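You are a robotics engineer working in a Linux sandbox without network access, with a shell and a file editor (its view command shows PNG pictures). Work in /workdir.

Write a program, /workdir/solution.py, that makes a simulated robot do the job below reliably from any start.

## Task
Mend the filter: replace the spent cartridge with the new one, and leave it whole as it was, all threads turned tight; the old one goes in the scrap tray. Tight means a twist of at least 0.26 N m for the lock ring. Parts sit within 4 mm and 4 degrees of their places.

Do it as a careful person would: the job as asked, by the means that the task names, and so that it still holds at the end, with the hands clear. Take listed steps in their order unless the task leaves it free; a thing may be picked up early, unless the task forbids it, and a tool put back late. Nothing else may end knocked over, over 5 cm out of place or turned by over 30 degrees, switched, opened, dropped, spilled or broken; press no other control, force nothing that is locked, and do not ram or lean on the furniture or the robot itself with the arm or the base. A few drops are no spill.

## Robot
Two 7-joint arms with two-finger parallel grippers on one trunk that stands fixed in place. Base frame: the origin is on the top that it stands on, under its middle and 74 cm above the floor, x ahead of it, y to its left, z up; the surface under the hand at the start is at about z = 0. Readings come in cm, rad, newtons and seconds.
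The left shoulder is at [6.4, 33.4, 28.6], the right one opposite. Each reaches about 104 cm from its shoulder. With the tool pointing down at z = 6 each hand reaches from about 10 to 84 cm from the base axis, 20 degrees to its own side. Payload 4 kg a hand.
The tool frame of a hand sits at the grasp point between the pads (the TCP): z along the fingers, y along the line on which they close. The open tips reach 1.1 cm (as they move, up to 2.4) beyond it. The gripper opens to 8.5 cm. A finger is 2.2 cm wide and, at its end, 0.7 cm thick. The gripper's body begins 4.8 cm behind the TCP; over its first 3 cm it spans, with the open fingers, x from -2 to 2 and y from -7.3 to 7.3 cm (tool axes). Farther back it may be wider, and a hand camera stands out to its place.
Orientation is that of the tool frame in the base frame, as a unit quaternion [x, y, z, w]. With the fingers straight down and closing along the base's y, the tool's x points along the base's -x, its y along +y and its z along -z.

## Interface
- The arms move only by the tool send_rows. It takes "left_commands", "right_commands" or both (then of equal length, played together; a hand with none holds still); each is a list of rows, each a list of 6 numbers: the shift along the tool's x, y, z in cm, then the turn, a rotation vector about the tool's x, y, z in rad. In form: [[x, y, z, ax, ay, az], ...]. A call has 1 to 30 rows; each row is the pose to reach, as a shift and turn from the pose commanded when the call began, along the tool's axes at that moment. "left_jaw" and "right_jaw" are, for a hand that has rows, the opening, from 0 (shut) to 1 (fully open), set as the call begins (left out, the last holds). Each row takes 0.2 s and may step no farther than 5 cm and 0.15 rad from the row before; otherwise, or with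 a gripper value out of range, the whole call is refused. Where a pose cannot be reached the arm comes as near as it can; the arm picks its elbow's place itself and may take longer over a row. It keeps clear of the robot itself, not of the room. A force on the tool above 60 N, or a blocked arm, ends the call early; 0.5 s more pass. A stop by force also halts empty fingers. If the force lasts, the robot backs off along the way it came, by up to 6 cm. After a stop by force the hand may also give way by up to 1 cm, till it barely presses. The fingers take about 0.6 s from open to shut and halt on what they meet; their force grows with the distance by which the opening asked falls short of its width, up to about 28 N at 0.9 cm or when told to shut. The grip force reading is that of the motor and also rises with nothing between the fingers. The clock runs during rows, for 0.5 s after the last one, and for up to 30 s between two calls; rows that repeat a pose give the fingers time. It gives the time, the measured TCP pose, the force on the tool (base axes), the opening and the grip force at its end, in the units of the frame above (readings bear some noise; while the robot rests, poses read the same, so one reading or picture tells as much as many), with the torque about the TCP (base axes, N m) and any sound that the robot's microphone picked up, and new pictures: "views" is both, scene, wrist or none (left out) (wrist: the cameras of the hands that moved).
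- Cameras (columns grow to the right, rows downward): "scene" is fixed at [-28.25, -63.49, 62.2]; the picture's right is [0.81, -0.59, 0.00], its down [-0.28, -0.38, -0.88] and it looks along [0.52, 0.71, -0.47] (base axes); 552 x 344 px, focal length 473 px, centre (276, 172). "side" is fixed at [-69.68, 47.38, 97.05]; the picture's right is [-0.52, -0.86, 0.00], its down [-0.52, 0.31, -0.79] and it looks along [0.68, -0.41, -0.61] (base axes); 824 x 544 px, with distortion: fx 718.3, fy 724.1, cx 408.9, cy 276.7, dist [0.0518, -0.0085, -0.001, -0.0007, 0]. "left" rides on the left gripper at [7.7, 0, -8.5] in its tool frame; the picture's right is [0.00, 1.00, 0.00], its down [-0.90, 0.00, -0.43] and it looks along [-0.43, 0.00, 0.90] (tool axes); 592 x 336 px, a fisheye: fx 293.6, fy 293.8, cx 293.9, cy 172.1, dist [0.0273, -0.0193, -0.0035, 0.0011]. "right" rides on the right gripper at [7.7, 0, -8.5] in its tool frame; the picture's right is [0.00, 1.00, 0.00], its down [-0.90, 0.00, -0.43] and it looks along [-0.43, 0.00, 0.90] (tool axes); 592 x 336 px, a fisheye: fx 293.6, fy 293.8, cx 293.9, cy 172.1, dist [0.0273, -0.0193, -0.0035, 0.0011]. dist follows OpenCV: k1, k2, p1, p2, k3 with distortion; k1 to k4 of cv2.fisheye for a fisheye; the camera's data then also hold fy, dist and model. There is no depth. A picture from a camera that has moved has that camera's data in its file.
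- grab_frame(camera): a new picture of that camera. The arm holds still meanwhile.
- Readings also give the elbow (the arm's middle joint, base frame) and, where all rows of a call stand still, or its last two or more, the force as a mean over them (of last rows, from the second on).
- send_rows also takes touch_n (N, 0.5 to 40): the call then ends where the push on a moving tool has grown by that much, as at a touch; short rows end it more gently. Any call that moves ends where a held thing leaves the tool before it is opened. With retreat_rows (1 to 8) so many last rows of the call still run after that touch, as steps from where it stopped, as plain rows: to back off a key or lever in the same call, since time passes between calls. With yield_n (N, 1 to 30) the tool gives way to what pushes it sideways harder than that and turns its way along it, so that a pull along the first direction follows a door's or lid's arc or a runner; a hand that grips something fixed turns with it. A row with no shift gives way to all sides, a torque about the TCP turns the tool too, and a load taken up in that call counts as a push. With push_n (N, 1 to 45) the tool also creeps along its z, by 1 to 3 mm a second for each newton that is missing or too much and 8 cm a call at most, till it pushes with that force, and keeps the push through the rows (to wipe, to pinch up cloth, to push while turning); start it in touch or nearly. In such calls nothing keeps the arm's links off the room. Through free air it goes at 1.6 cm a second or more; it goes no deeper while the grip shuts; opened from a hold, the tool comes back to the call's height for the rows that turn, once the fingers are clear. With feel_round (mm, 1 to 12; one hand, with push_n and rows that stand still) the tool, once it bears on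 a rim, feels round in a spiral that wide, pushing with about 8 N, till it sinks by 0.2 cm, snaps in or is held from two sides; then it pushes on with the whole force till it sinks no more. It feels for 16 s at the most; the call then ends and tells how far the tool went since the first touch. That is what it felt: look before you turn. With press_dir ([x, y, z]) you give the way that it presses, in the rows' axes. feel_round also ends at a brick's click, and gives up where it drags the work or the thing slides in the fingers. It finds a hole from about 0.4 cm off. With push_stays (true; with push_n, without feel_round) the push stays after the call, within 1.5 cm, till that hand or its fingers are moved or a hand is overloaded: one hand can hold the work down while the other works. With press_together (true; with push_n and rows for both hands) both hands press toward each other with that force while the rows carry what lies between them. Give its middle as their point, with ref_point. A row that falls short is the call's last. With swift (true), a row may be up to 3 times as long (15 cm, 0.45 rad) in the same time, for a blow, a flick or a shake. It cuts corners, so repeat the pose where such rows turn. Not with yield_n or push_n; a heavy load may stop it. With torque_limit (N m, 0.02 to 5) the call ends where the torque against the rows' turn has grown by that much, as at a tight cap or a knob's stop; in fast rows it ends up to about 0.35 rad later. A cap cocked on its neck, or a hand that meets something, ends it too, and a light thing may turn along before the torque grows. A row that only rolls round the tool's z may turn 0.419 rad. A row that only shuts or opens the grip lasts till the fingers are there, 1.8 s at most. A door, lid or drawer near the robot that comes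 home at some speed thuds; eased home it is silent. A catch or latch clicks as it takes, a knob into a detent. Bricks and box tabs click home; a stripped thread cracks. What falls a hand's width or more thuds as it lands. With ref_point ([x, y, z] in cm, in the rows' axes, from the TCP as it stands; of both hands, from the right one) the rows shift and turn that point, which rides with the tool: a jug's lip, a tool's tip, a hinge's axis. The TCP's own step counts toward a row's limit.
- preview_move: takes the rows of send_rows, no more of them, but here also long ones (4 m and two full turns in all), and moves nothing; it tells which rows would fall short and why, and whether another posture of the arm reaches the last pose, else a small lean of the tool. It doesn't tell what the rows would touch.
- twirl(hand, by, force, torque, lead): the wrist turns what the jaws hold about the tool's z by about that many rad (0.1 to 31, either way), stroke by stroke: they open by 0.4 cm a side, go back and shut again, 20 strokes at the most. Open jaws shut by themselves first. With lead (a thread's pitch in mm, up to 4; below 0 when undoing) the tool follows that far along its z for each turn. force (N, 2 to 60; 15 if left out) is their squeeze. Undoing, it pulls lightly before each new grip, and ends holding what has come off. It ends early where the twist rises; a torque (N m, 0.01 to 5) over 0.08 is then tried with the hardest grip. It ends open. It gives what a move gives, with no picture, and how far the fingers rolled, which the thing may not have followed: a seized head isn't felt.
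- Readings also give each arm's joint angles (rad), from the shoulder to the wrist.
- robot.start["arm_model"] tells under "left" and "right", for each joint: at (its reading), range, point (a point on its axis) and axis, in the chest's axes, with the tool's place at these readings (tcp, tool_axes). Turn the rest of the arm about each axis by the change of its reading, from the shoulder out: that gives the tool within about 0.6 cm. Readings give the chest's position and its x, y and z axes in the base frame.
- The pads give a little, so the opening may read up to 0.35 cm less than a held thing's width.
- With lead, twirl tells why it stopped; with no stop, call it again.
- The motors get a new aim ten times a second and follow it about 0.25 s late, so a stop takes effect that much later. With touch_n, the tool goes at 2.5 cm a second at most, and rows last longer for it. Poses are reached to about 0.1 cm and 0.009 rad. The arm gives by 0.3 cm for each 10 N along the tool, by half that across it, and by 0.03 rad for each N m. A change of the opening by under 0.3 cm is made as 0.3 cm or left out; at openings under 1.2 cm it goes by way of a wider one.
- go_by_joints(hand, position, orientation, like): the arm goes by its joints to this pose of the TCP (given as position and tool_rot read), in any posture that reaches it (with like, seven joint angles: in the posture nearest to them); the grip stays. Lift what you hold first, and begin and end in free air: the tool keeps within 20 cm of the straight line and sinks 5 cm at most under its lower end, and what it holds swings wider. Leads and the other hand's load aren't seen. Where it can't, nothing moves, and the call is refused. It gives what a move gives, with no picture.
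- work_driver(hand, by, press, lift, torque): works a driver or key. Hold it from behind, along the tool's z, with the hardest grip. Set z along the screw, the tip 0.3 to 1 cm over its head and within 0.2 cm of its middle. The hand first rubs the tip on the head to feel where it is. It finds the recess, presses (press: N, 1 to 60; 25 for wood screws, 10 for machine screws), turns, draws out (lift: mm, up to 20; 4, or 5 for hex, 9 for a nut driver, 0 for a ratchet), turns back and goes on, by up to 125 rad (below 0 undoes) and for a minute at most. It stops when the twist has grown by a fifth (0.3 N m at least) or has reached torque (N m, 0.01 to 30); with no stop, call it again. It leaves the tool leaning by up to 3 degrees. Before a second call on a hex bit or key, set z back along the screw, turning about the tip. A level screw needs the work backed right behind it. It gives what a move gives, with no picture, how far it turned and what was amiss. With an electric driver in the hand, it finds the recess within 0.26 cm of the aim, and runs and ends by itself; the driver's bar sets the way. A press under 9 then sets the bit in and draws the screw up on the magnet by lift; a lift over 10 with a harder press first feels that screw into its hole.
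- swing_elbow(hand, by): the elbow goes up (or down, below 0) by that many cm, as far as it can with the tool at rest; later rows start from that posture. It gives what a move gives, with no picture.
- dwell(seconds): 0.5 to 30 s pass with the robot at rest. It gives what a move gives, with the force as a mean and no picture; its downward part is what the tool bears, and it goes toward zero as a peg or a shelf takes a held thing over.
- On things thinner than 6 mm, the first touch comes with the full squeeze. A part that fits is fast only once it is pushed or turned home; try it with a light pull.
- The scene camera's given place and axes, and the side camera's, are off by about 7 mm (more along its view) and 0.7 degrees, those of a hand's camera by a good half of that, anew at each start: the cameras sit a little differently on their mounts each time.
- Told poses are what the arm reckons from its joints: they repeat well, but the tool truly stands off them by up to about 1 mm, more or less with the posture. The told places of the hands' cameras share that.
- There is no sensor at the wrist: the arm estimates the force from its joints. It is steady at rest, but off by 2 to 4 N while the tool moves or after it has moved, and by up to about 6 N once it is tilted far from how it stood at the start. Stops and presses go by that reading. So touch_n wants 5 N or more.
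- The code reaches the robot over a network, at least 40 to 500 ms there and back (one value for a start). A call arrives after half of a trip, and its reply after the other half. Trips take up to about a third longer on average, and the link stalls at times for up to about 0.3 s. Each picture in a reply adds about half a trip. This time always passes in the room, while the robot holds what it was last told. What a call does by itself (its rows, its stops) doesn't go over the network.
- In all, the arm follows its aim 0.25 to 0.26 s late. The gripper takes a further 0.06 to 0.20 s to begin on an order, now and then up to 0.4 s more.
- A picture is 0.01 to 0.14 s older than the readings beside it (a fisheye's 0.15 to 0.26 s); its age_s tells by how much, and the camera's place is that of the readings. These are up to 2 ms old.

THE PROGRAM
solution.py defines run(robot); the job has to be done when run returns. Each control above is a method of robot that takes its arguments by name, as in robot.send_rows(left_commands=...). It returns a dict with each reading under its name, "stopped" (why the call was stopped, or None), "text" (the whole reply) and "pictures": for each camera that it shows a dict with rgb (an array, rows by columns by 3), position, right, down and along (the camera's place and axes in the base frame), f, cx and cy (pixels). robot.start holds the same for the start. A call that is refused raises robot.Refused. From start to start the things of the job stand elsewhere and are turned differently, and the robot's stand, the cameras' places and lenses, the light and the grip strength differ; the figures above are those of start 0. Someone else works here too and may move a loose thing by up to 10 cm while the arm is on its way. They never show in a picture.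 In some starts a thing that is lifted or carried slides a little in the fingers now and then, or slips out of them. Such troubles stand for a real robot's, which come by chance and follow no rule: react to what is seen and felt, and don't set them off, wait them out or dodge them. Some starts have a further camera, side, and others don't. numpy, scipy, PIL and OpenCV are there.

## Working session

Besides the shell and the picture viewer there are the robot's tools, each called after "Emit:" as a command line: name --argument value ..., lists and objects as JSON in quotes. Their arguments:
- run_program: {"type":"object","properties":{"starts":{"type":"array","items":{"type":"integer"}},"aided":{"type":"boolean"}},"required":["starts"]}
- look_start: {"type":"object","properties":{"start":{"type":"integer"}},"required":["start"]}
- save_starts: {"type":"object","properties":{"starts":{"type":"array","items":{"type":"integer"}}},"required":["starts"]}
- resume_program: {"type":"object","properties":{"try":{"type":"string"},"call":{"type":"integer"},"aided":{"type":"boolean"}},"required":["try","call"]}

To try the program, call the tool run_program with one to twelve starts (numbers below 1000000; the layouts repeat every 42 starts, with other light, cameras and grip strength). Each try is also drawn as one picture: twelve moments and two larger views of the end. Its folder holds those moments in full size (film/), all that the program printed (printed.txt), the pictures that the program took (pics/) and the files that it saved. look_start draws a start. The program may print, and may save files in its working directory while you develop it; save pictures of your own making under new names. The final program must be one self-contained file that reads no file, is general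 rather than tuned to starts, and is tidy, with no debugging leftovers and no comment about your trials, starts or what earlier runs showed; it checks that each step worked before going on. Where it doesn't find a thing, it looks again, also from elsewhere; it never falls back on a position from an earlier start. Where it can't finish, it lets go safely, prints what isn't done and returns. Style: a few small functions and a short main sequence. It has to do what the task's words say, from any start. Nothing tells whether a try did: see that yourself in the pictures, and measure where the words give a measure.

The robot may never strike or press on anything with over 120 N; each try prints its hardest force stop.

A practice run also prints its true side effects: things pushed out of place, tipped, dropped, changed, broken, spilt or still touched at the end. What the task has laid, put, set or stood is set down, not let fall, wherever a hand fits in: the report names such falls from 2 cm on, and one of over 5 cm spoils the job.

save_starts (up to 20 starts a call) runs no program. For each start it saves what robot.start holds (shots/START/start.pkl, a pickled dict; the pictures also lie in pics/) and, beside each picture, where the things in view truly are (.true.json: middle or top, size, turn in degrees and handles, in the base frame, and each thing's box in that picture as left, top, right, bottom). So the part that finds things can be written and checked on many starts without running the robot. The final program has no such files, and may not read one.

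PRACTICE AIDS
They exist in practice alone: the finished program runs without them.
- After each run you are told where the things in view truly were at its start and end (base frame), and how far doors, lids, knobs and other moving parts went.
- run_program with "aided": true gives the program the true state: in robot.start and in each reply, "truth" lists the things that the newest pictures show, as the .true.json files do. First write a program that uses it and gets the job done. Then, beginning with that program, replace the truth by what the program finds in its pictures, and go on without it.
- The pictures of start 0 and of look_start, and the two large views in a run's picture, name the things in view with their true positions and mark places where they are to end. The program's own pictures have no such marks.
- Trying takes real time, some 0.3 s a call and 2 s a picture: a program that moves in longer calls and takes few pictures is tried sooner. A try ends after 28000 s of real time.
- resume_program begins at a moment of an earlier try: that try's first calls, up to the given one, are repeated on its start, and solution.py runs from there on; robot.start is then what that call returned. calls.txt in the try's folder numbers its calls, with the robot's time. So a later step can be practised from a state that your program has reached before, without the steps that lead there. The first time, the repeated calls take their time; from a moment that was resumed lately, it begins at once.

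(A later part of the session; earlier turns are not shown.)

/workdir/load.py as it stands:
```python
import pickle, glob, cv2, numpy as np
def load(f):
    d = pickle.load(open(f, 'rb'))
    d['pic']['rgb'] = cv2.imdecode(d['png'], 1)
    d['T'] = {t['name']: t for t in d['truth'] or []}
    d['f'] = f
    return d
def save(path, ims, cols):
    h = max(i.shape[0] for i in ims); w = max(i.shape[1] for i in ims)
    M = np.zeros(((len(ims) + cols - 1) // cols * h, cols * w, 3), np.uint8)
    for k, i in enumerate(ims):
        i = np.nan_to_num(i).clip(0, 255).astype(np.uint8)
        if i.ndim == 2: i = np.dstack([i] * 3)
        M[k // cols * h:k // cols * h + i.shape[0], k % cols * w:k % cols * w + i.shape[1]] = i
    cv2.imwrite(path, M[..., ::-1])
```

```bash
cd /workdir && ls && cat motion.py
```

```text
__pycache__
a1.py
core.py
dbg.py
e1.py
e2.py
ev.py
lib0.py
load.py
mont.py
motion.py
pics
runs
scan.py
shots
solution.py
start0
t1.py
t2.py
tab.py
table.py
v
vision.py
from collections import namedtuple

import cv2
import numpy as np
from scipy import ndimage
from scipy.optimize import least_squares
from scipy.signal import fftconvolve
from scipy.spatial.transform import Rotation as Rot

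UP = np.array([0.0, 0.0, 1.0])
DOWN = Rot.from_quat([0, 1, 0, 0])


Part = namedtuple('Part', 'name colour radius edge wall seat grip width opening')
PALE, BLUE, BROWN = (-0.4, -0.03), (-1.22, 0.02), (0.21, -0.16)
BODY = Part('filter', PALE, 7.4, 17.2, 0, 0, 0, 0, 0)
LID = Part('lid', PALE, 7.42, 1.0, 0, 16.9, 4.3, 2.95, 5.0)
SIEVE = Part('sieve', PALE, 7.4, 2.0, 0.3, 15.6, 3.1, 1.76, 3.5)
RING = Part('lock ring', BLUE, 2.95, 1.8, 1.8, 12.4, 2.2, 5.9, 7.5)
SPENT = Part('spent cartridge', BROWN, 2.45, 7.0, 0.3, 6.7, 9.7, 1.0, 3.0)
NEW = SPENT._replace(name='new cartridge', colour=PALE)


class Trouble(Exception):
    """A step did not work."""


def at(xy, z):
    return np.array([xy[0], xy[1], z], float)


def heading(degrees):
    return np.array([np.cos(np.radians(degrees)), np.sin(np.radians(degrees)), 0.0])


def wrap(angle, period=360.0):
    return (angle + period / 2) % period - period / 2


def from_place(xy, points):
    return np.hypot(points[..., 0] - xy[0], points[..., 1] - xy[1])


def about_vertical(degrees):
    return Rot.from_euler('z', degrees, degrees=True)


def tool_rotation(yaw, lean):
    """Fingers down, leant by a rotation vector, then turned by yaw (degrees) about the vertical."""
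    return about_vertical(yaw) * Rot.from_rotvec(lean) * DOWN


def lean_of(axis):
    """The rotation vector that takes the vertical to this axis."""
    side = np.cross(UP, axis)
    return side * np.arctan2(np.linalg.norm(side), axis[2]) / max(np.linalg.norm(side), 1e-9)


class Hand:
    """One arm, moved in the base frame. Both hands share the newest readings."""

    def __init__(self, robot, name, readings):
        self.robot, self.name, self.readings = robot, name, readings
        self.side = 1 if name == 'left' else -1
        arm = robot.start['arm_model'][name]
        self.shoulder = np.add(robot.start['chest position'], arm['point'][1])
        self.mount = np.zeros(6)

    def read(self, what):
        return np.array(self.readings[self.name + '_' + what], float)

    @property
    def position(self):
        return self.read('position')

    @property
    def rotation(self):
        return Rot.from_quat(self.read('tool_rot'))

    @property
    def width(self):
        return float(self.read('width'))

    @property
    def lean(self):
        return about_vertical(-self.yaw).apply(lean_of(-self.rotation.apply(UP)))

    @property
    def yaw(self):
        """The turn about the vertical, counted on past a half turn as the wrist joint has it."""
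        x = (Rot.from_rotvec(-lean_of(-self.rotation.apply(UP))) * self.rotation).apply([-1, 0, 0])
        rough = self.bearing(self.position) + self.side * (180 - np.degrees(self.read('joint angles')[6]))
        return rough + wrap(np.degrees(np.arctan2(x[1], x[0])) - rough)

    def bearing(self, point):
        return np.degrees(np.arctan2(point[1] - self.shoulder[1], point[0] - self.shoulder[0]))

    def wind(self, point, yaw):
        """How far the wrist joint is wound from its end at this pose; it spans a little under 360."""
        return self.side * (yaw - self.bearing(point))

    def swing(self, position, yaw, lean=(0, 0, 0)):
        """Goes to a pose high above the table, with the elbow put back over the arm's line."""
        like = [-self.side * np.radians(self.bearing(position)), 0.2, 0, 1.6, 0, 1.3,
                np.radians(180 - self.wind(position, yaw))]
        return self.call('go_by_joints', hand=self.name, position=list(map(float, position)),
                         orientation=tool_rotation(yaw, lean).as_quat().tolist(), like=list(map(float, like)))

    def call(self, method, **options):
        self.readings.update(getattr(self.robot, method)(**options))
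        return self.readings['stopped']

    def send(self, rows, jaw=None, **options):
        options[self.name + '_commands'] = np.array(rows, float).tolist()
        if jaw is not None:
            options[self.name + '_jaw'] = min(jaw / 8.5, 1.0)
        return self.call('send_rows', **options)

    def rows_to(self, poses):
        back = self.rotation.inv()
        return [np.r_[back.apply(p - self.position), (back * tool_rotation(yaw, lean)).as_rotvec()]
                for p, yaw, lean in poses]

    def move(self, position=None, yaw=None, lean=(0, 0, 0), step=3.0, jaw=None, **options):
        """Goes straight to a pose; gives the reason if it was stopped on the way."""
        start = np.r_[self.position, self.yaw, self.lean]
        end = np.r_[start[:3] if position is None else position, start[3] if yaw is None else yaw, lean]
        way = end - start
        turn = np.radians(abs(way[3])) + np.linalg.norm(way[4:])
        count = int(max(np.linalg.norm(way[:3]) / step, turn / 0.13)) + 1
        poses = [start + way * (i + 1) / count for i in range(count)]
        for first in range(0, count, 22):
            part = poses[first:first + 22]
            rows = self.rows_to([(p[:3], p[3], p[4:]) for p in part + part[-1:] * 2])
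            stop = self.send(rows, jaw, **options)
            if stop or np.linalg.norm(self.position - part[-1][:3]) > 1.0:
                return stop or 'out of reach'
        return None

    def grip(self, width):
        self.send([[0] * 6] * 3, width)
```

```bash
cd /workdir && cat vision.py && cat table.py && cat ev.py && cat dbg.py
```

```text
def tones(rgb):
    """Brightness, warmth (red over blue) and redness (red and blue over green), as logarithms."""
    r, g, b = np.moveaxis(np.log(rgb + 8.0), -1, 0)
    return np.stack([(r + g + b) / 3, r - b, r - 2 * g + b], -1).astype(np.float32)


def level(centre, half, cell, z):
    """A square grid of points in a level plane."""
    steps = np.arange(-half, half + cell / 2, cell)
    x, y = np.meshgrid(centre[0] + steps, centre[1] + steps, indexing='ij')
    return np.stack([x, y, np.full_like(x, z)], -1)


class View:
    """A picture of a hand's fisheye camera, in tones that are counted from those of the table."""

    def __init__(self, picture, mount, wood=None):
        self.picture = picture
        self.focal = np.array([picture['f'], picture.get('fy', picture['f'])])
        self.middle = np.array([picture['cx'], picture['cy']])
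        self.set_mount(mount)
        self.tones = tones(cv2.GaussianBlur(picture['rgb'].astype(np.float32), (0, 0), 0.8))
        if wood is None:
            below = self.sample(level((10, self.eye[1]), 16, 0.5, 0)).reshape(-1, 3)
            wood = np.median(below[below[:, 1] > np.nanmedian(below[:, 1]) - 0.1], 0)
        self.wood = wood
        self.tones -= wood

    def set_mount(self, mount):
        told = np.array([self.picture[k] for k in ('right', 'down', 'along')]).T
        self.axes = told @ Rot.from_rotvec(mount[3:]).as_matrix()
        self.eye = self.picture['position'] + told @ mount[:3]

    def bend(self, angle):
        return angle * (1 + sum(k * angle ** (2 * i + 2) for i, k in enumerate(self.picture['dist'])))

    def pixels(self, points):
        local = (points - self.eye) @ self.axes
        radius = np.maximum(np.linalg.norm(local[..., :2], axis=-1), 1e-9)
        angle = np.arctan2(radius, local[..., 2])
        bent = np.where(angle < 1.3, self.bend(angle), 9.0)
        return local[..., :2] * (bent / radius)[..., None] * self.focal + self.middle

    def rays(self, pixels):
        flat = (pixels - self.middle) / self.focal
        bent = np.maximum(np.linalg.norm(flat, axis=-1), 1e-9)
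        angles = np.linspace(0, 1.3, 400)
        angle = np.interp(bent, self.bend(angles), angles)
        local = np.concatenate([flat * (np.sin(angle) / bent)[..., None], np.cos(angle)[..., None]], -1)
        return local @ self.axes.T

    def sample(self, points):
        """The tones at a 2-d array of points; NaN outside of the picture."""
        return cv2.remap(self.tones, self.pixels(points).astype(np.float32), None, cv2.INTER_LINEAR,
                         borderValue=(np.nan,) * 3)


def likeness(tone, colour):
    """From 0 to 1: how near the tones are to a colour, whatever the light on it."""
    spread = np.array([0.12 + 0.2 * abs(colour[0]), 0.13])
    return np.nan_to_num(np.exp(-(((tone[..., 1:] - colour) / spread) ** 2).sum(-1)))


def outline(part, pose, eye):
    """Points on a part's round outline as seen from the eye, with their outward and onward directions.
    A pose is the middle of the part's underside and the two components of its lean."""
    turn = Rot.from_rotvec([pose[3], pose[4], 0])
    axis, outward = turn.apply(UP), turn.apply([heading(a) for a in range(0, 360, 4)])
    top = pose[:3] + axis * part.edge + outward * part.radius
    wall_shows = ((eye - top) * outward).sum(1) > 0
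    return top - np.outer(wall_shows, axis) * part.wall, outward, np.cross(axis, outward)


def edges(view, part, pose, span):
    """The pixels where the picture has an edge near the outline, and which of them can be trusted."""
    points, outward, _ = outline(part, pose, view.eye)
    steps = np.linspace(-span - 0.2, span + 0.2, 61)
    tone = view.sample(points[:, None] + outward[:, None] * steps[:, None])
    blur = max(0.04, span / 10) / (steps[1] - steps[0])
    slope = ndimage.gaussian_filter1d(tone, blur, 1, 1, mode='nearest') * blur * 2.5
    like = likeness(tone, part.colour) * (tone[..., 0] > -0.9)
    inside = np.roll(like, int(2 * blur), 1)
    strength = np.nan_to_num(np.tanh(2 * np.linalg.norm(slope, axis=-1))) * (0.1 + inside)
    strength *= 1.5 - np.roll(like, -int(2 * blur), 1)
    best = np.argmax(strength * np.exp(-(steps / span) ** 2 / 2) * (np.abs(steps) <= span), 1)
    rows, size = np.arange(len(best)), np.nan_to_num(np.linalg.norm(slope, axis=-1))
    for _ in range(int(2 * blur)):
        best = np.clip(best + np.argmax([size[rows, best + i] for i in (-1, 0, 1)], 0) - 1, 1, len(steps) - 2)
    before, peak, after = (size[rows, best + i] for i in (-1, 0, 1))
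    shift = np.clip((after - before) / np.maximum(2 * (2 * peak - before - after), 1e-6), -1, 1)
    found = points + outward * (steps[best] + shift * (steps[1] - steps[0]))[:, None]
    return view.pixels(found), (peak > 0.04) & (inside[rows, best] > 0.3) & np.isfinite(tone).all((1, 2))


def misses(view, part, pose, pixels):
    """By how much (cm) the lines of sight through these pixels miss the outline."""
    points, _, onward = outline(part, pose, view.eye)
    normal = np.cross(view.rays(pixels), onward)
    return ((points - view.eye) * normal).sum(1) / np.linalg.norm(normal, axis=1)


def fit(views, part, guess, doubt, spans=(0.5, 0.25, 0.15)):
    """The pose that fits the outline best, and the share of the outline that was seen there.
    Entries of the guess and its doubt beyond the fifth are a correction of the camera's mount."""
    guess, doubt = np.array(guess, float), np.array(doubt, float)
    state = np.zeros(len(guess))

    def errors(state):
        values = guess + state * doubt
        for view in views if len(values) > 5 else ():
            view.set_mount(values[5:])
        gaps = [misses(view, part, values, pixels)[good] for view, (pixels, good) in zip(views, seen)]
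        scaled = np.concatenate(gaps) / (span / 6)
        return np.r_[np.sign(scaled) * np.sqrt(np.log1p(scaled ** 2)), state]

    for span in spans:
        seen = [edges(view, part, guess + state * doubt, span) for view in views]
        state = least_squares(errors, state, max_nfev=12).x
        left = errors(state)[:-len(state)]
    return guess + state * doubt, (np.abs(left) < 1.5).sum() / (90 * len(views))


def search(view, part, near, half, z):
    """Where, about this place and with its underside at this height, the picture looks most like the part."""
    cell = 0.15 if part.radius < 5 else 0.25
    grid = level(near, half + part.radius + 1, cell, z + part.edge)
    tone = view.sample(grid)
    slope = sum(ndimage.gaussian_filter(tone, (1, 1, 0), order) * unit
                for order, unit in (((1, 0, 0), 1), ((0, 1, 0), 1j)))
    slope = np.nan_to_num(slope)
    flow = (slope ** 2).sum(-1) / ((np.abs(slope) ** 2).sum(-1) + 0.03 ** 2)
    around = level((0, 0), cell * round((part.radius + 1) / cell), cell, 0) @ [1, 1j, 0]
    rim = np.exp(-((np.abs(around) - part.radius) / cell) ** 2)
    face = (np.abs(around) < part.radius) & (np.abs(around) > part.radius * 0.65)
    round_edge = fftconvolve(flow, rim * np.exp(-2j * np.angle(around)) / rim.sum(), 'same').real
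    coloured = fftconvolve(likeness(tone, part.colour), face / face.sum(), 'same')
    score = np.maximum(round_edge, 0) * coloured * (from_place(near, grid) < half)
    best = np.unravel_index(np.argmax(score), score.shape)
    return np.r_[grid[best][:2], z, 0, 0], score[best]


def level(centre, half, cell, z):
    """A square grid of points in a level plane."""
    steps = np.arange(-half, half + cell / 2, cell)
    x, y = np.meshgrid(centre[0] + steps, centre[1] + steps, indexing='ij')
    return np.stack([x, y, np.full_like(x, z)], -1)


def tones(rgb):
    """Brightness, warmth (red over blue) and redness (red and blue over green), as logarithms."""
    r, g, b = np.moveaxis(np.log(rgb + 8), -1, 0)
    return np.stack([(r + g + b) / 3, r - b, r - 2 * g + b])


CELL = 0.5
TABLE = level((15, 0), 42, CELL, 0)


def from_place(xy, points=TABLE):
    return np.hypot(points[..., 0] - xy[0], points[..., 1] - xy[1])


def off_table(view, points):
    """The tones at these points, less those that most of the table has."""
    rgb = cv2.GaussianBlur(view.rgb, (0, 0), 1.0)
    near = tones(view.sample(level((10, view.eye[1]), 16, CELL, 0), rgb)).reshape(3, -1)
    wood = np.median(near[:, near[1] > np.nanmedian(near[1]) - 0.1], 1)
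    return tones(view.sample(points, rgb)) - wood[:, None, None]


class Plan:
    """The table seen from above: how far it is to any thing, and to any thing that may be tall."""

    def __init__(self, views, hands):
        light, warm, red = np.where(TABLE[..., 1] < 0, *(off_table(view, TABLE) for view in views))
        bare = (warm > -0.24) & (warm < 0.18) & (np.abs(red) < 0.15) & (light > -0.9)
        taken = ndimage.binary_opening(~bare, np.ones((2, 2)))
        self.red = ndimage.binary_opening(red > 0.3, np.ones((3, 3)))
        self.free = ndimage.distance_transform_edt(~taken) * CELL
        tall = ndimage.binary_opening(taken & ~ndimage.binary_dilation(self.red, iterations=3), np.ones((2, 2)))
        self.tall = ndimage.distance_transform_edt(~tall) * CELL
        self.add((0, 0), 7.0, True)
        for hand in hands:
            self.add(hand.shoulder, 9.5, True)

    def add(self, xy, radius, tall=False):
        self.free = np.minimum(self.free, from_place(xy) - radius)
        if tall:
            self.tall = np.minimum(self.tall, from_place(xy) - radius)

    def room(self, points, yaw):
        """How far the hand's knuckles and camera stay from tall things."""
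        outline = [(0, 6.8), (0, -6.8), (-9.5, 0), (-8, 2), (-8, -2), (5.5, 0), (4, 3), (4, -3)]
        reach = [points + heading(yaw) * x + heading(yaw + 90) * y - TABLE[0, 0] for x, y in outline]
        cells = np.moveaxis(np.array(reach)[..., :2], -1, 0) / CELL
        return ndimage.map_coordinates(self.tall, cells, order=1).min(0)

    def spots(self, radius, hands, source):
        """Places to lay a part that comes from the source, with the hand and its yaw, the best first."""
        points, free = TABLE[::2, ::2].reshape(-1, 3), self.free[::2, ::2].ravel() - radius
        found = []
        for hand in hands:
            for yaw in hand.side * np.arange(-15, 256, 30):
                fits = (free > 0.5) & (np.abs(from_place(hand.shoulder, points) - 44.5) < 18.5)
                fits &= (np.abs(hand.wind(points.T, yaw) - 180) < 145) & (abs(hand.wind(source, yaw) - 180) < 145)
                margin = np.minimum(free[fits], self.room(points[fits], yaw))
                score = np.minimum(margin, 3) - 0.03 * from_place(source, points[fits]) - abs(yaw) / 1000
                found += [(s, m, p, hand, yaw) for s, m, p in zip(score, margin, points[fits]) if m > 0.5]
        return sorted(found, key=lambda spot: -spot[0])
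from load import *; from core import *
import sys,time,collections,os
np.set_printoptions(precision=2,suppress=True,linewidth=200)
PARTS={'fil':(LID,'filter lid',2.0),'gri':(SIEVE,'grit sieve',1.0),'loc':(RING,'lock ring',0.9),'new':(NEW,'new cartridge',4.3),'spe':(SPENT,'spent cartridge',4.3)}
def tag(f): return os.path.basename(f)[:-4].split('_',2)[2]
def calib(run):
    cf=run+'/calib.pkl'
    if os.path.exists(cf): return pickle.load(open(cf,'rb'))
    out={}
    for h in ('right','left'):
        d=load(glob.glob(f'{run}/v*_{h}_survey.pkl')[0]); v=View(d['pic'],np.zeros(6)); wood=v.wood
        t=time.time()
        g,sc=search(v,LID,(19,0),20,LID.seat)
        vs=[View(load(f)['pic'],np.zeros(6),wood) for f in sorted(glob.glob(f'{run}/v*_{h}_cal.pkl'))]
        p,sh=fit(vs,LID,np.r_[g,np.zeros(6)],[2,2,0,0,0,.4,.4,.8,.01,.01,.01],(1.5,1.0,0.5,0.25,0.15))
        c=np.array(d['T']['filter lid']['centre'])
        print(run,h,'search %.2f'%sc,(g[:2]-c[:2]),'fit',p[:2]-c[:2],p[5:8],p[8:]*57.3,'share %.2f t %.1f'%(sh,time.time()-t))
        out[h]=(p[5:],wood,p[:2]-c[:2])
    pickle.dump(out,open(cf,'wb')); return out
RUNS=sorted(glob.glob('runs/01[67]_*')+glob.glob('runs/020_*'))
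if __name__=='__main__':
    for run in RUNS:
        if os.path.exists(run+'/calib.pkl'): os.remove(run+'/calib.pkl')
        calib(run)
import pickle
_N = [0]
def snap(hand, tag):
    r = hand.robot.grab_frame(camera=hand.name)
    pic = dict(r['pictures'][hand.name]); rgb = pic.pop('rgb')
    _N[0] += 1
    name = 'v%03d_%s_%s' % (_N[0], hand.name, tag)
    pickle.dump({'pic': pic, 'png': cv2.imencode('.png', rgb)[1], 'p': hand.position, 'q': hand.rotation.as_quat(), 'yaw': hand.yaw, 'truth': r.get('truth'), 'w': hand.width, 'hand': hand.name, 'mount': hand.mount}, open(name + '.pkl', 'wb'))
    return r
def log(h, tag=''):
    r = h.readings
    extra = [l[:110] for l in r['text'].split('\n') if not l.startswith(('time', 'left_', 'right_', 'chest')) and 'joints allow' not in l]
    print(tag, h.name, 't', r['time'], 'p', h.position, 'yaw %.1f' % h.yaw, 'F', h.read('contact_force'), 'w', h.width, 'q7', h.read('joint angles')[6], extra or '')
def thing(r, name):
    for t in r.get('truth') or []:
        if t['name'] == name: return t
def resume_hands(robot):
    robot.start.setdefault('arm_model', {k: {'point': [[0, 0, 0], [6.3, 33.4 * s, 0]]} for k, s in (('left', 1), ('right', -1))})
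    if 'chest position' not in robot.start: robot.start.update(robot.dwell(seconds=0.5))
    rd = dict(robot.start)
    return Hand(robot, 'right', rd), Hand(robot, 'left', rd)
```

```bash
cd /workdir && cat a1.py && cat load.py mont.py scan.py
```

```text
from collections import namedtuple
Part = namedtuple('Part', 'name radius seat edge wall grip width opening half')
LID = Part('filter lid', 7.42, 16.9, 1.0, 0, 4.3, 2.95, 5, 2.0)
SIEVE = Part('grit sieve', 7.4, 15.6, 2.0, 0.3, 3.1, 1.76, 3.5, 1.0)
RING = Part('lock ring', 2.95, 12.4, 1.8, 1.8, 2.2, 5.9, 7.5, 0.9)
SPENT = Part('spent cartridge', 2.45, 6.7, 7.0, 0.3, 9.7, 1.0, 3, 4.3)
NEW = SPENT._replace(name='new cartridge')
TRAVEL = 30
SEEN = {}
def look(h, tag):
    r = snap(h, tag)
    for t in r['truth']:
        n = t['name']
        if n in ('filter lid', 'grit sieve', 'lock ring', 'spent cartridge', 'new cartridge', 'water filter', 'scrap tray'):
            SEEN[n] = t
    return r
def body():
    t = SEEN['water filter']
    return at(t['centre'], 0) + heading(t['yaw'] + 90) * 1.5
def go(h, *a, **k):
    s = h.move(*a, **k)
    if s: log(h, 'STOP'); raise Trouble(s)
def axis(yaw, lean): return -tool_rotation(yaw, lean).apply(UP)
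def park(h):
    go(h, at(h.position, max(h.position[2], 36))); h.swing([34, h.side * 48, 44], h.side * 100)
def take(S, h, yaw, xy=None):
    if S['cur'] not in (None, h): park(S['cur'])
    S['cur'] = h
    if h.position[2] < 35: go(h, at(h.position, 36))
    h.swing(at(body() if xy is None else xy, 36), yaw)
def reachable(h, poses):
    y0 = h.yaw; p, yaw, lean = poses[0]
    poses = [(h.position + (p - h.position) * f, y0 + (yaw - y0) * f, np.array(lean) * f) for f in (0.33, 0.67)] + poses
    t = h.robot.preview_move(**{h.name + '_commands': np.array(h.rows_to(poses)).tolist()})['text']
    if t != 'every row is in reach': print('o' if 'other arm' in t else 'b' if 'body' in t else 'j', end='')
    return t == 'every row is in reach'
def rel(h, part, tag):
    if part.name not in SEEN: return
    t = SEEN[part.name]
    d = h.rotation.inv().apply(np.array(t['centre']) - h.position)
    if h.rel0 is None: h.rel0 = d
    if np.abs(d - h.rel0).max() > 0.2 or t['tilt'] > 2: print('  held', tag, part.name, (d - h.rel0).round(2), 'tilt', t['tilt'], 'w', h.width)
def over(h, part, xy, yaw, lean=(0, 0, 0)):
    ax = axis(yaw, lean); z = SEEN[part.name]['centre'][2] - part.half + part.grip if part.name in SEEN else 15
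    go(h, at(xy, z) + ax * (TRAVEL + 1 - z), yaw, lean, jaw=8.5); look(h, 'far_' + part.name[:3])
    for k in range(4):
        c = np.array(SEEN[part.name]['centre'] if part.name in SEEN else at(body(), part.seat + part.half))
        if np.linalg.norm(c[:2] - xy[:2]) > 0.6: print('  MOVED', part.name, np.round(xy[:2], 1), c, 't', h.readings['time'], 'k', k)
        elif k: break
        xy = c; g = at(c, c[2] - part.half + part.grip)
        go(h, g + ax * (h.position[2] - g[2]) / ax[2], yaw, lean, jaw=8.5); go(h, g + ax * 7, yaw, lean); look(h, 'near_' + part.name[:3])
    return c
def grasp(h, part, xy, yaw, width=None, lean=(0, 0, 0)):
    width = width or part.width
    c = over(h, part, xy, yaw, lean); g = at(c, c[2] - part.half + part.grip + 0.7 * abs(lean[1])); ax = axis(yaw, lean)
    go(h, g + ax * 3.2, yaw, lean, jaw=width + (part.opening - part.width)); look(h, 'low_' + part.name[:3])
    c2 = np.array(SEEN[part.name]['centre'] if part.name in SEEN else c)
    if np.linalg.norm(c2 - c) > 0.3: print('  MOVED late', part.name, c, c2); go(h, at(h.position, TRAVEL), yaw, lean); return grasp(h, part, c2, yaw, width, lean)
    go(h, g, yaw, lean, step=0.5, touch_n=8)
    h.grip(0)
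    if abs(h.width - width) > 0.3: log(h, 'WIDTH ' + part.name); raise Trouble('width')
    look(h, 'grip_' + part.name[:3]); h.rel0 = None; rel(h, part, 'grip')
def lift(h, part):
    lean = h.keep; ax = axis(h.yaw, lean)
    s = h.move(h.position + UP * 2, None, lean, step=0.8) or h.move(h.position + ax * (TRAVEL - h.position[2]) / ax[2], None, lean)
    look(h, 'lift_' + part.name[:3]); rel(h, part, 'lift')
    if s:
        t = SEEN[part.name]; print('  SLIP', part.name, 'tcp', h.position, s[:20], t['centre'], t['tilt'], t['yaw'])
        if 'left the tool' not in s: raise Trouble(s)
    return not s
def fetch(h, part, xy, yaw, width=None, undo=False, lean=(0, 0, 0)):
    h.keep = lean
    for k in range(3):
        grasp(h, part, xy, yaw, width, lean)
        if undo:
            h.S['ring0'] = SEEN['lock ring']['yaw'] - SEEN['water filter']['yaw'] if 'lock ring' in SEEN else 0
            s = h.call('twirl', hand=h.name, by=-20, force=30, lead=-3)
            if 'come off' not in (s or ''): log(h, 'UNDO'); raise Trouble('undo')
            h.grip(0); h.rel0 = None
        if lift(h, part): return
        go(h, at(h.position, TRAVEL), None, lean); xy = np.array(SEEN[part.name]['centre'])
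    raise Trouble('slips')
def carry(h, part, xy, yaw):
    s = h.move(at(xy, TRAVEL), yaw, h.keep)
    look(h, 'carry_' + part.name[:3]); rel(h, part, 'carry')
    if s: log(h, 'CARRY'); raise Trouble(s)
def lower(h, part, xy, z):
    d = np.array(SEEN[part.name]['centre']) - h.position
    goal = at(xy, z + part.half) - d
    s = h.move(at(goal, TRAVEL), None, h.keep) or h.move(goal + UP * (9 if part.half > 4 and z > 3 else 3), None, h.keep)
    look(h, 'down_' + part.name[:3]); rel(h, part, 'down')
    if s: log(h, 'LOWER'); raise Trouble(s)
    d = np.array(SEEN[part.name]['centre']) - h.position
    goal = at(xy, z + part.half) - d
    h.move(goal + UP * (9 if part.half > 4 and z > 3 else 3), None, h.keep)
    s = h.move(goal - UP * 0.8, None, h.keep, step=0.4, touch_n=7)
    look(h, 'set_' + part.name[:3]); rel(h, part, 'set')
    dz = h.position[2] - goal[2]
    if not s or abs(dz) > 0.25: print('  touch', part.name, 'dz %.2f' % dz, (s or '')[:60])
def release(h, part, width=None):
    h.grip((width or part.width) + part.opening - part.width)
    go(h, h.position + UP * 7, None, h.keep); h.keep = (0, 0, 0); go(h, jaw=8.5); look(h, 'left_' + part.name[:3]); go(h, at(h.position, max(TRAVEL, h.position[2])))
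    t = SEEN[part.name]
    if t['centre'][2] > 8 and (t['tilt'] or np.abs(np.array(t['centre']) - body())[:2].max() > 0.12): print(' put', part.name, (np.array(t['centre']) - body()).round(2), 'yaw', t['yaw'], 'tilt', t['tilt'])
def remove(S, part):
    last = None
    for sc, m, p, h, yaw in S['plan'].spots(max(part.radius, 4.5), S['hands'][:1] if part is RING else S['hands'], body())[:60]:
        if last != (h, yaw): take(S, h, yaw); last = (h, yaw)
        if reachable(h, [(at(body(), TRAVEL), yaw, (0, 0, 0)), (at(p, TRAVEL), yaw, (0, 0, 0)), (at(p, part.grip), yaw, (0, 0, 0))]): break
    else: raise Trouble('no spot')
    S['plan'].add(p, part.radius)
    print(part.name[:4], p[:2], h.name[0], yaw, '%.1f;' % m, end=' ')
    fetch(h, part, body(), yaw, undo=part is RING); carry(h, part, p, yaw); lower(h, part, p, 0); release(h, part)
    return p, h, yaw
def restore(S, part, spot):
    p, h, yaw = spot
    take(S, h, yaw)
    go(h, at(body(), TRAVEL), yaw, jaw=8.5); look(h, 'body_' + part.name[:3])
    fetch(h, part, p, yaw); carry(h, part, body(), yaw)
    lower(h, part, body(), part.seat + (0.45 if part is RING else 0))
    if part is RING:
        s = h.call('twirl', hand=h.name, by=20, force=30, lead=3, torque=0.15)
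        if 'rose' not in (s or ''): log(h, 'TWIRL')
    release(h, part)
def twist(h, n):
    o = []
    for k in range(n):
        h.call('dwell', seconds=0.5 + 0.037 * k); o.append(h.read('torque')[2])
    return np.mean(o), np.std(o)
def angles(S):
    return 'past %.0f body %.0f cart %.0f' % (-wrap(SEEN['lock ring']['yaw'] - SEEN['water filter']['yaw'] - S['ring0'], 180), SEEN['water filter']['yaw'], SEEN['new cartridge']['yaw'])
def tighten(S):
    R, L = S['hands']
    take(S, R, 50)
    c = over(R, RING, body(), 50)
    go(R, at(c, 18), jaw=7.5); go(R, at(c, 14.6), step=0.5, touch_n=8); R.grip(0)
    base = twist(R, 2)[0]
    out = heading(50); lean = (-0.44, 0, 0)
    tip = at(c, 17.2) + out * 7.2 + axis(-40, lean) * 2.4
    L.swing(tip + out * 14 + UP * 18, 0, (0, 0, 0)); go(L, tip + out * 12 + UP * 14, -40, lean, jaw=0); go(L, tip + out * 1.5 + UP * 4, -40, lean); go(L, tip + UP * 1.5, -40, lean)
    s = L.move(tip - UP * 1.5, -40, lean, step=0.3, touch_n=6)
    if not s: raise Trouble('no rim')
    L.send([[0] * 6] * 8, push_n=35, push_stays=True, press_dir=L.rotation.inv().apply(-UP).tolist())
    y0 = R.yaw
    for k in range(7):
        R.send([[0, 0, 0, 0, 0, 0.02 * (i + 1)] for i in range(3)])
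        m, sd = twist(R, 6); look(R, 'turn')
        print(' [%.1f %.2f %s]' % (y0 - R.yaw, m - base, angles(S).split()[1]), end='')
        if m - base > 0.5: break
    R.grip(7.5)
    L.move(L.position + UP * 4, -40, lean); go(L, tip + out * 12 + UP * 14, -40, lean); park(L)
    release(R, RING); print(' after', angles(S), body()[:2].round(1))
def run(robot):
    rd = dict(robot.start)
    R, L = Hand(robot, 'right', rd), Hand(robot, 'left', rd)
    S = {'cur': None, 'hands': (R, L)}
    for h in (L, R):
        h.S = S; h.keep = (0, 0, 0); park(h)
    views = []
    for h in (R, L):
        if S['cur']: park(S['cur'])
        S['cur'] = h
        h.swing([20, h.side * 17, 42], 0, (0, 0.44, 0))
        views.append(View(look(h, 'survey')['pictures'][h.name]))
        take(S, h, h.side * 10)
        for z, yaw in ((36, 10), (25, 10), (25, 100), (25, 190), (36, 190)):
            go(h, at(body(), z), h.side * yaw); look(h, 'cal')
    S['plan'] = P = Plan(views, (R, L)); P.add(body(), 7.4, True)
    first = {k: np.array(v['centre']) for k, v in SEEN.items()}
    try:
        spots = [remove(S, part) for part in (LID, SIEVE, RING)]
        take(S, R, -90)
        fetch(R, SPENT, body(), -90)
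        carry(R, SPENT, SEEN['scrap tray']['centre'], -30); lower(R, SPENT, SEEN['scrap tray']['centre'], 0.4); release(R, SPENT)
        take(S, L, 90); go(L, at(body(), TRAVEL), 90, jaw=8.5); look(L, 'body_new')
        go(L, at(body() + [0, -12, 0], 36), 90); look(L, 'seek_new')
        t = SEEN['new cartridge']; c = np.array(t['centre'])
        def room(y):
            pts = [c + heading(y) * x + heading(y + 90) * yy for x, yy in [(0, 6.8), (0, -6.8), (-9.5, 0), (5.5, 0)]]
            return min(from_place(body(), p) - 7.4 for p in pts)
        opts = []
        for k in range(-4, 8):
            for slack in (0, -15, 15):
                y = t['yaw'] + 90 * k + slack
                if abs(L.wind(c, y) - 180) < 165 and room(y) > 1:
                    for pitch in (0, 0.2, -0.2, 0.4, -0.4):
                        opts.append((min(room(y), 2.5) - k % 2 - abs(slack) / 10 - abs(pitch) * 12 - (abs(L.wind(c, y) - 180) > 140), y, k % 2, pitch))
        for m, y, e, pitch in sorted(opts, reverse=True):
            lean = (0, pitch, 0); g = at(c, 9.7)
            if reachable(L, [(L.position, y, lean), (g + axis(y, lean) * 22, y, lean), (g, y, lean)]): break
        else: raise Trouble('no way to new')
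        print('new', c[:2], 'yaw', y, 'end', e, 'pitch', pitch, 'room %.1f' % room(y))
        w = 3.0 if e else 1.0
        go(L, None, y, lean)
        fetch(L, NEW, c, y, w, lean=lean)
        carry(L, NEW, body(), min((0, 180) if e else (90, 270), key=lambda a: abs(a - min(y, 170)))); lower(L, NEW, body(), NEW.seat); release(L, NEW, w)
        restore(S, RING, spots[2]); tighten(S)
        restore(S, SIEVE, spots[1]); restore(S, LID, spots[0])
        print('DONE t', rd['time'])
    except Trouble as e:
        print('TROUBLE', e)
        h = S['cur']; h.call('dwell', seconds=1.5); look(h, 'trouble')
        print({k[:5]: (v['centre'], v['tilt']) for k, v in SEEN.items()})
        return
    park(S['cur'])
import pickle, glob, cv2, numpy as np
def load(f):
    d = pickle.load(open(f, 'rb'))
    d['pic']['rgb'] = cv2.imdecode(d['png'], 1)
    d['T'] = {t['name']: t for t in d['truth'] or []}
    d['f'] = f
    return d
def save(path, ims, cols):
    h = max(i.shape[0] for i in ims); w = max(i.shape[1] for i in ims)
    M = np.zeros(((len(ims) + cols - 1) // cols * h, cols * w, 3), np.uint8)
    for k, i in enumerate(ims):
        i = np.nan_to_num(i).clip(0, 255).astype(np.uint8)
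        if i.ndim == 2: i = np.dstack([i] * 3)
        M[k // cols * h:k // cols * h + i.shape[0], k % cols * w:k % cols * w + i.shape[1]] = i
    cv2.imwrite(path, M[..., ::-1])
import sys,cv2,numpy as np
def mont(files,out,cols=2,scale=1.0,crop=None):
    ims=[]
    for f in files:
        im=cv2.imread(f)
        if crop: im=im[crop[1]:crop[3],crop[0]:crop[2]]
        im=cv2.resize(im,None,fx=scale,fy=scale,interpolation=cv2.INTER_CUBIC if scale>1 else cv2.INTER_AREA)
        cv2.putText(im,f[-28:],(3,12),0,0.4,(0,255,255),1)
        ims.append(im)
    h=max(i.shape[0] for i in ims); w=max(i.shape[1] for i in ims)
    rows=(len(ims)+cols-1)//cols
    M=np.zeros((rows*h,cols*w,3),np.uint8)
    for k,i in enumerate(ims): M[k//cols*h:k//cols*h+i.shape[0],k%cols*w:k%cols*w+i.shape[1]]=i
    cv2.imwrite(out,M)
if __name__=='__main__':
    out=sys.argv[1]; cols=int(sys.argv[2]); scale=float(sys.argv[3])
    a=sys.argv[4:]; crop=None
    if a[0].startswith('crop='): crop=list(map(int,a[0][5:].split(','))); a=a[1:]
    mont(a,out,cols,scale,crop)
import sys; from load import *
for run in sys.argv[1:]:
    last={}
    for f in sorted(glob.glob(f'runs/{run}/v*.pkl')):
        d=pickle.load(open(f,'rb')); T={t['name']:t for t in d['truth'] or []}
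        for n in ('water filter','scrap tray','new cartridge'):
            if n in T:
                k=(T[n]['centre'],T[n]['yaw'],T[n]['tilt'])
                if n in last and last[n]!=k and (n!='new cartridge' or k[0][2]<4.5): print(run,f.split('/')[-1],n,last[n],'->',k)
                last[n]=k
```

```bash
cd /workdir && ls runs | tr '\n' ' ' && ls runs/020_start7 | tr '\n' ' ' && nproc && free -g
```

```text
004_start2 005_start2 006_start2 007_start2 008_start2 009_start2 010_start2 011_start2 012_start2 013_start2 014_start16 014_start25 014_start28 014_start29 014_start5 014_start7 015_start2 016_start0 016_start7 017_start1 017_start25 017_start28 017_start3 017_start5 017_start7 018_start28 019_start7 020_start25 020_start28 020_start7 020_start9 021_start9 022_start9 023_start9 024_start1 024_start2 024_start28 024_start44 024_start45 024_start46 024_start47 024_start48 024_start49 024_start5 024_start7 024_start9 025_start9 026_start9 calib.pkl calls.txt film film.png pics printed.txt solution.py v001_right_survey.pkl v002_right_cal.pkl v003_right_cal.pkl v004_right_cal.pkl v005_right_cal.pkl v006_right_cal.pkl v007_left_survey.pkl v008_left_cal.pkl v009_left_cal.pkl v010_left_cal.pkl v011_left_cal.pkl v012_left_cal.pkl v013_left_far_fil.pkl v014_left_near_fil.pkl v015_left_low_fil.pkl v016_left_grip_fil.pkl v017_left_lift_fil.pkl v018_left_carry_fil.pkl v019_left_down_fil.pkl v020_left_set_fil.pkl v021_left_left_fil.pkl v022_right_far_gri.pkl v023_right_near_gri.pkl v024_right_low_gri.pkl v025_right_grip_gri.pkl v026_right_lift_gri.pkl v027_right_carry_gri.pkl v028_right_down_gri.pkl v029_right_set_gri.pkl v030_right_left_gri.pkl v031_right_far_loc.pkl v032_right_near_loc.pkl v033_right_low_loc.pkl v034_right_grip_loc.pkl v035_right_lift_loc.pkl v036_right_carry_loc.pkl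 v037_right_down_loc.pkl v038_right_set_loc.pkl v039_right_left_loc.pkl v040_right_far_spe.pkl v041_right_near_spe.pkl v042_right_low_spe.pkl v043_right_grip_spe.pkl v044_right_lift_spe.pkl v045_right_carry_spe.pkl v046_right_down_spe.pkl v047_right_set_spe.pkl v048_right_left_spe.pkl v049_left_body_new.pkl v050_left_seek_new.pkl v051_left_far_new.pkl v052_left_near_new.pkl v053_left_low_new.pkl v054_left_grip_new.pkl v055_left_lift_new.pkl v056_left_carry_new.pkl v057_left_down_new.pkl v058_left_set_new.pkl v059_left_left_new.pkl v060_right_body_loc.pkl v061_right_far_loc.pkl v062_right_near_loc.pkl v063_right_low_loc.pkl v064_right_grip_loc.pkl v065_right_lift_loc.pkl v066_right_carry_loc.pkl v067_right_down_loc.pkl v068_right_set_loc.pkl v069_right_left_loc.pkl v070_right_far_loc.pkl v071_right_near_loc.pkl v072_right_turn.pkl v073_right_turn.pkl v074_right_turn.pkl v075_right_turn.pkl v076_right_turn.pkl v077_right_turn.pkl v078_right_turn.pkl v079_right_left_loc.pkl v080_right_body_gri.pkl v081_right_far_gri.pkl v082_right_near_gri.pkl v083_right_low_gri.pkl v084_right_grip_gri.pkl v085_right_lift_gri.pkl v086_right_far_gri.pkl v087_right_near_gri.pkl v088_right_low_gri.pkl v089_right_grip_gri.pkl v090_right_lift_gri.pkl v091_right_carry_gri.pkl v092_right_down_gri.pkl v093_right_set_gri.pkl v094_right_left_gri.pkl v095_left_body_fil.pkl v096_left_far_fil.pkl v097_left_near_fil.pkl v098_left_near_fil.pkl v099_left_low_fil.pkl v100_left_grip_fil.pkl v101_left_lift_fil.pkl v102_left_carry_fil.pkl v103_left_down_fil.pkl v104_left_set_fil.pkl v105_left_left_fil.pkl 2
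               total        used        free      shared  buff/cache   available
Mem:               3           0           3           0           0           3
Swap:              0           0           0
```

View /workdir/start0/pics/000_side.png

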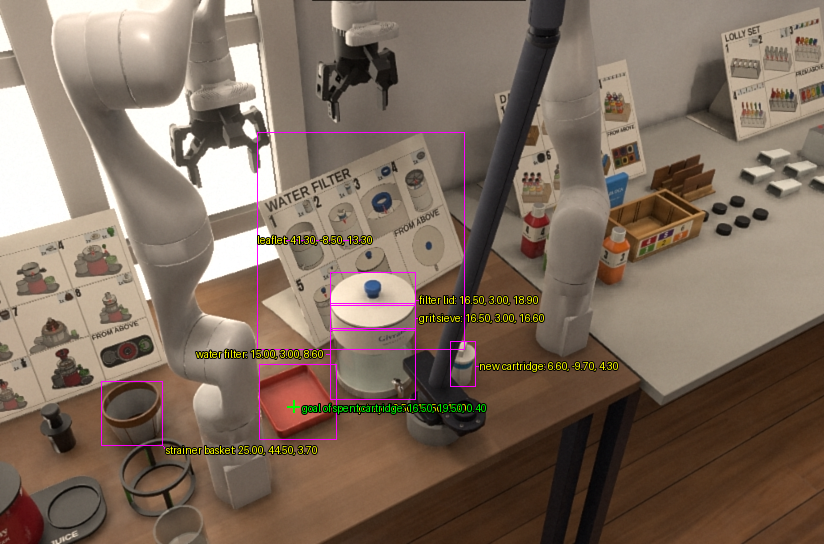

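```bash
cd /workdir && cat > show.py <<'E'
import sys; from load import *
out=sys.argv[1]; cols=int(sys.argv[2]); sc=float(sys.argv[3]); ims=[]
for a in sys.argv[4:]:
    for f in sorted(glob.glob(a)):
        im=load(f)['pic']['rgb']; im=cv2.resize(im,None,fx=sc,fy=sc,interpolation=cv2.INTER_AREA if sc<1 else cv2.INTER_CUBIC)
        cv2.putText(im,f.replace('runs/','').replace('start','s')[:-4],(3,12),0,0.4,(255,255,0),1); ims.append(im)
save(out,ims,cols)
E
R=runs/020_start7; python show.py v/a.png 3 0.8 $R/v022* $R/v023* $R/v026* $R/v031* $R/v032* $R/v035* $R/v037* $R/v040* $R/v041* $R/v044* $R/v049* $R/v050* $R/v051* $R/v052* $R/v055* 
```

```text
(no output)
```

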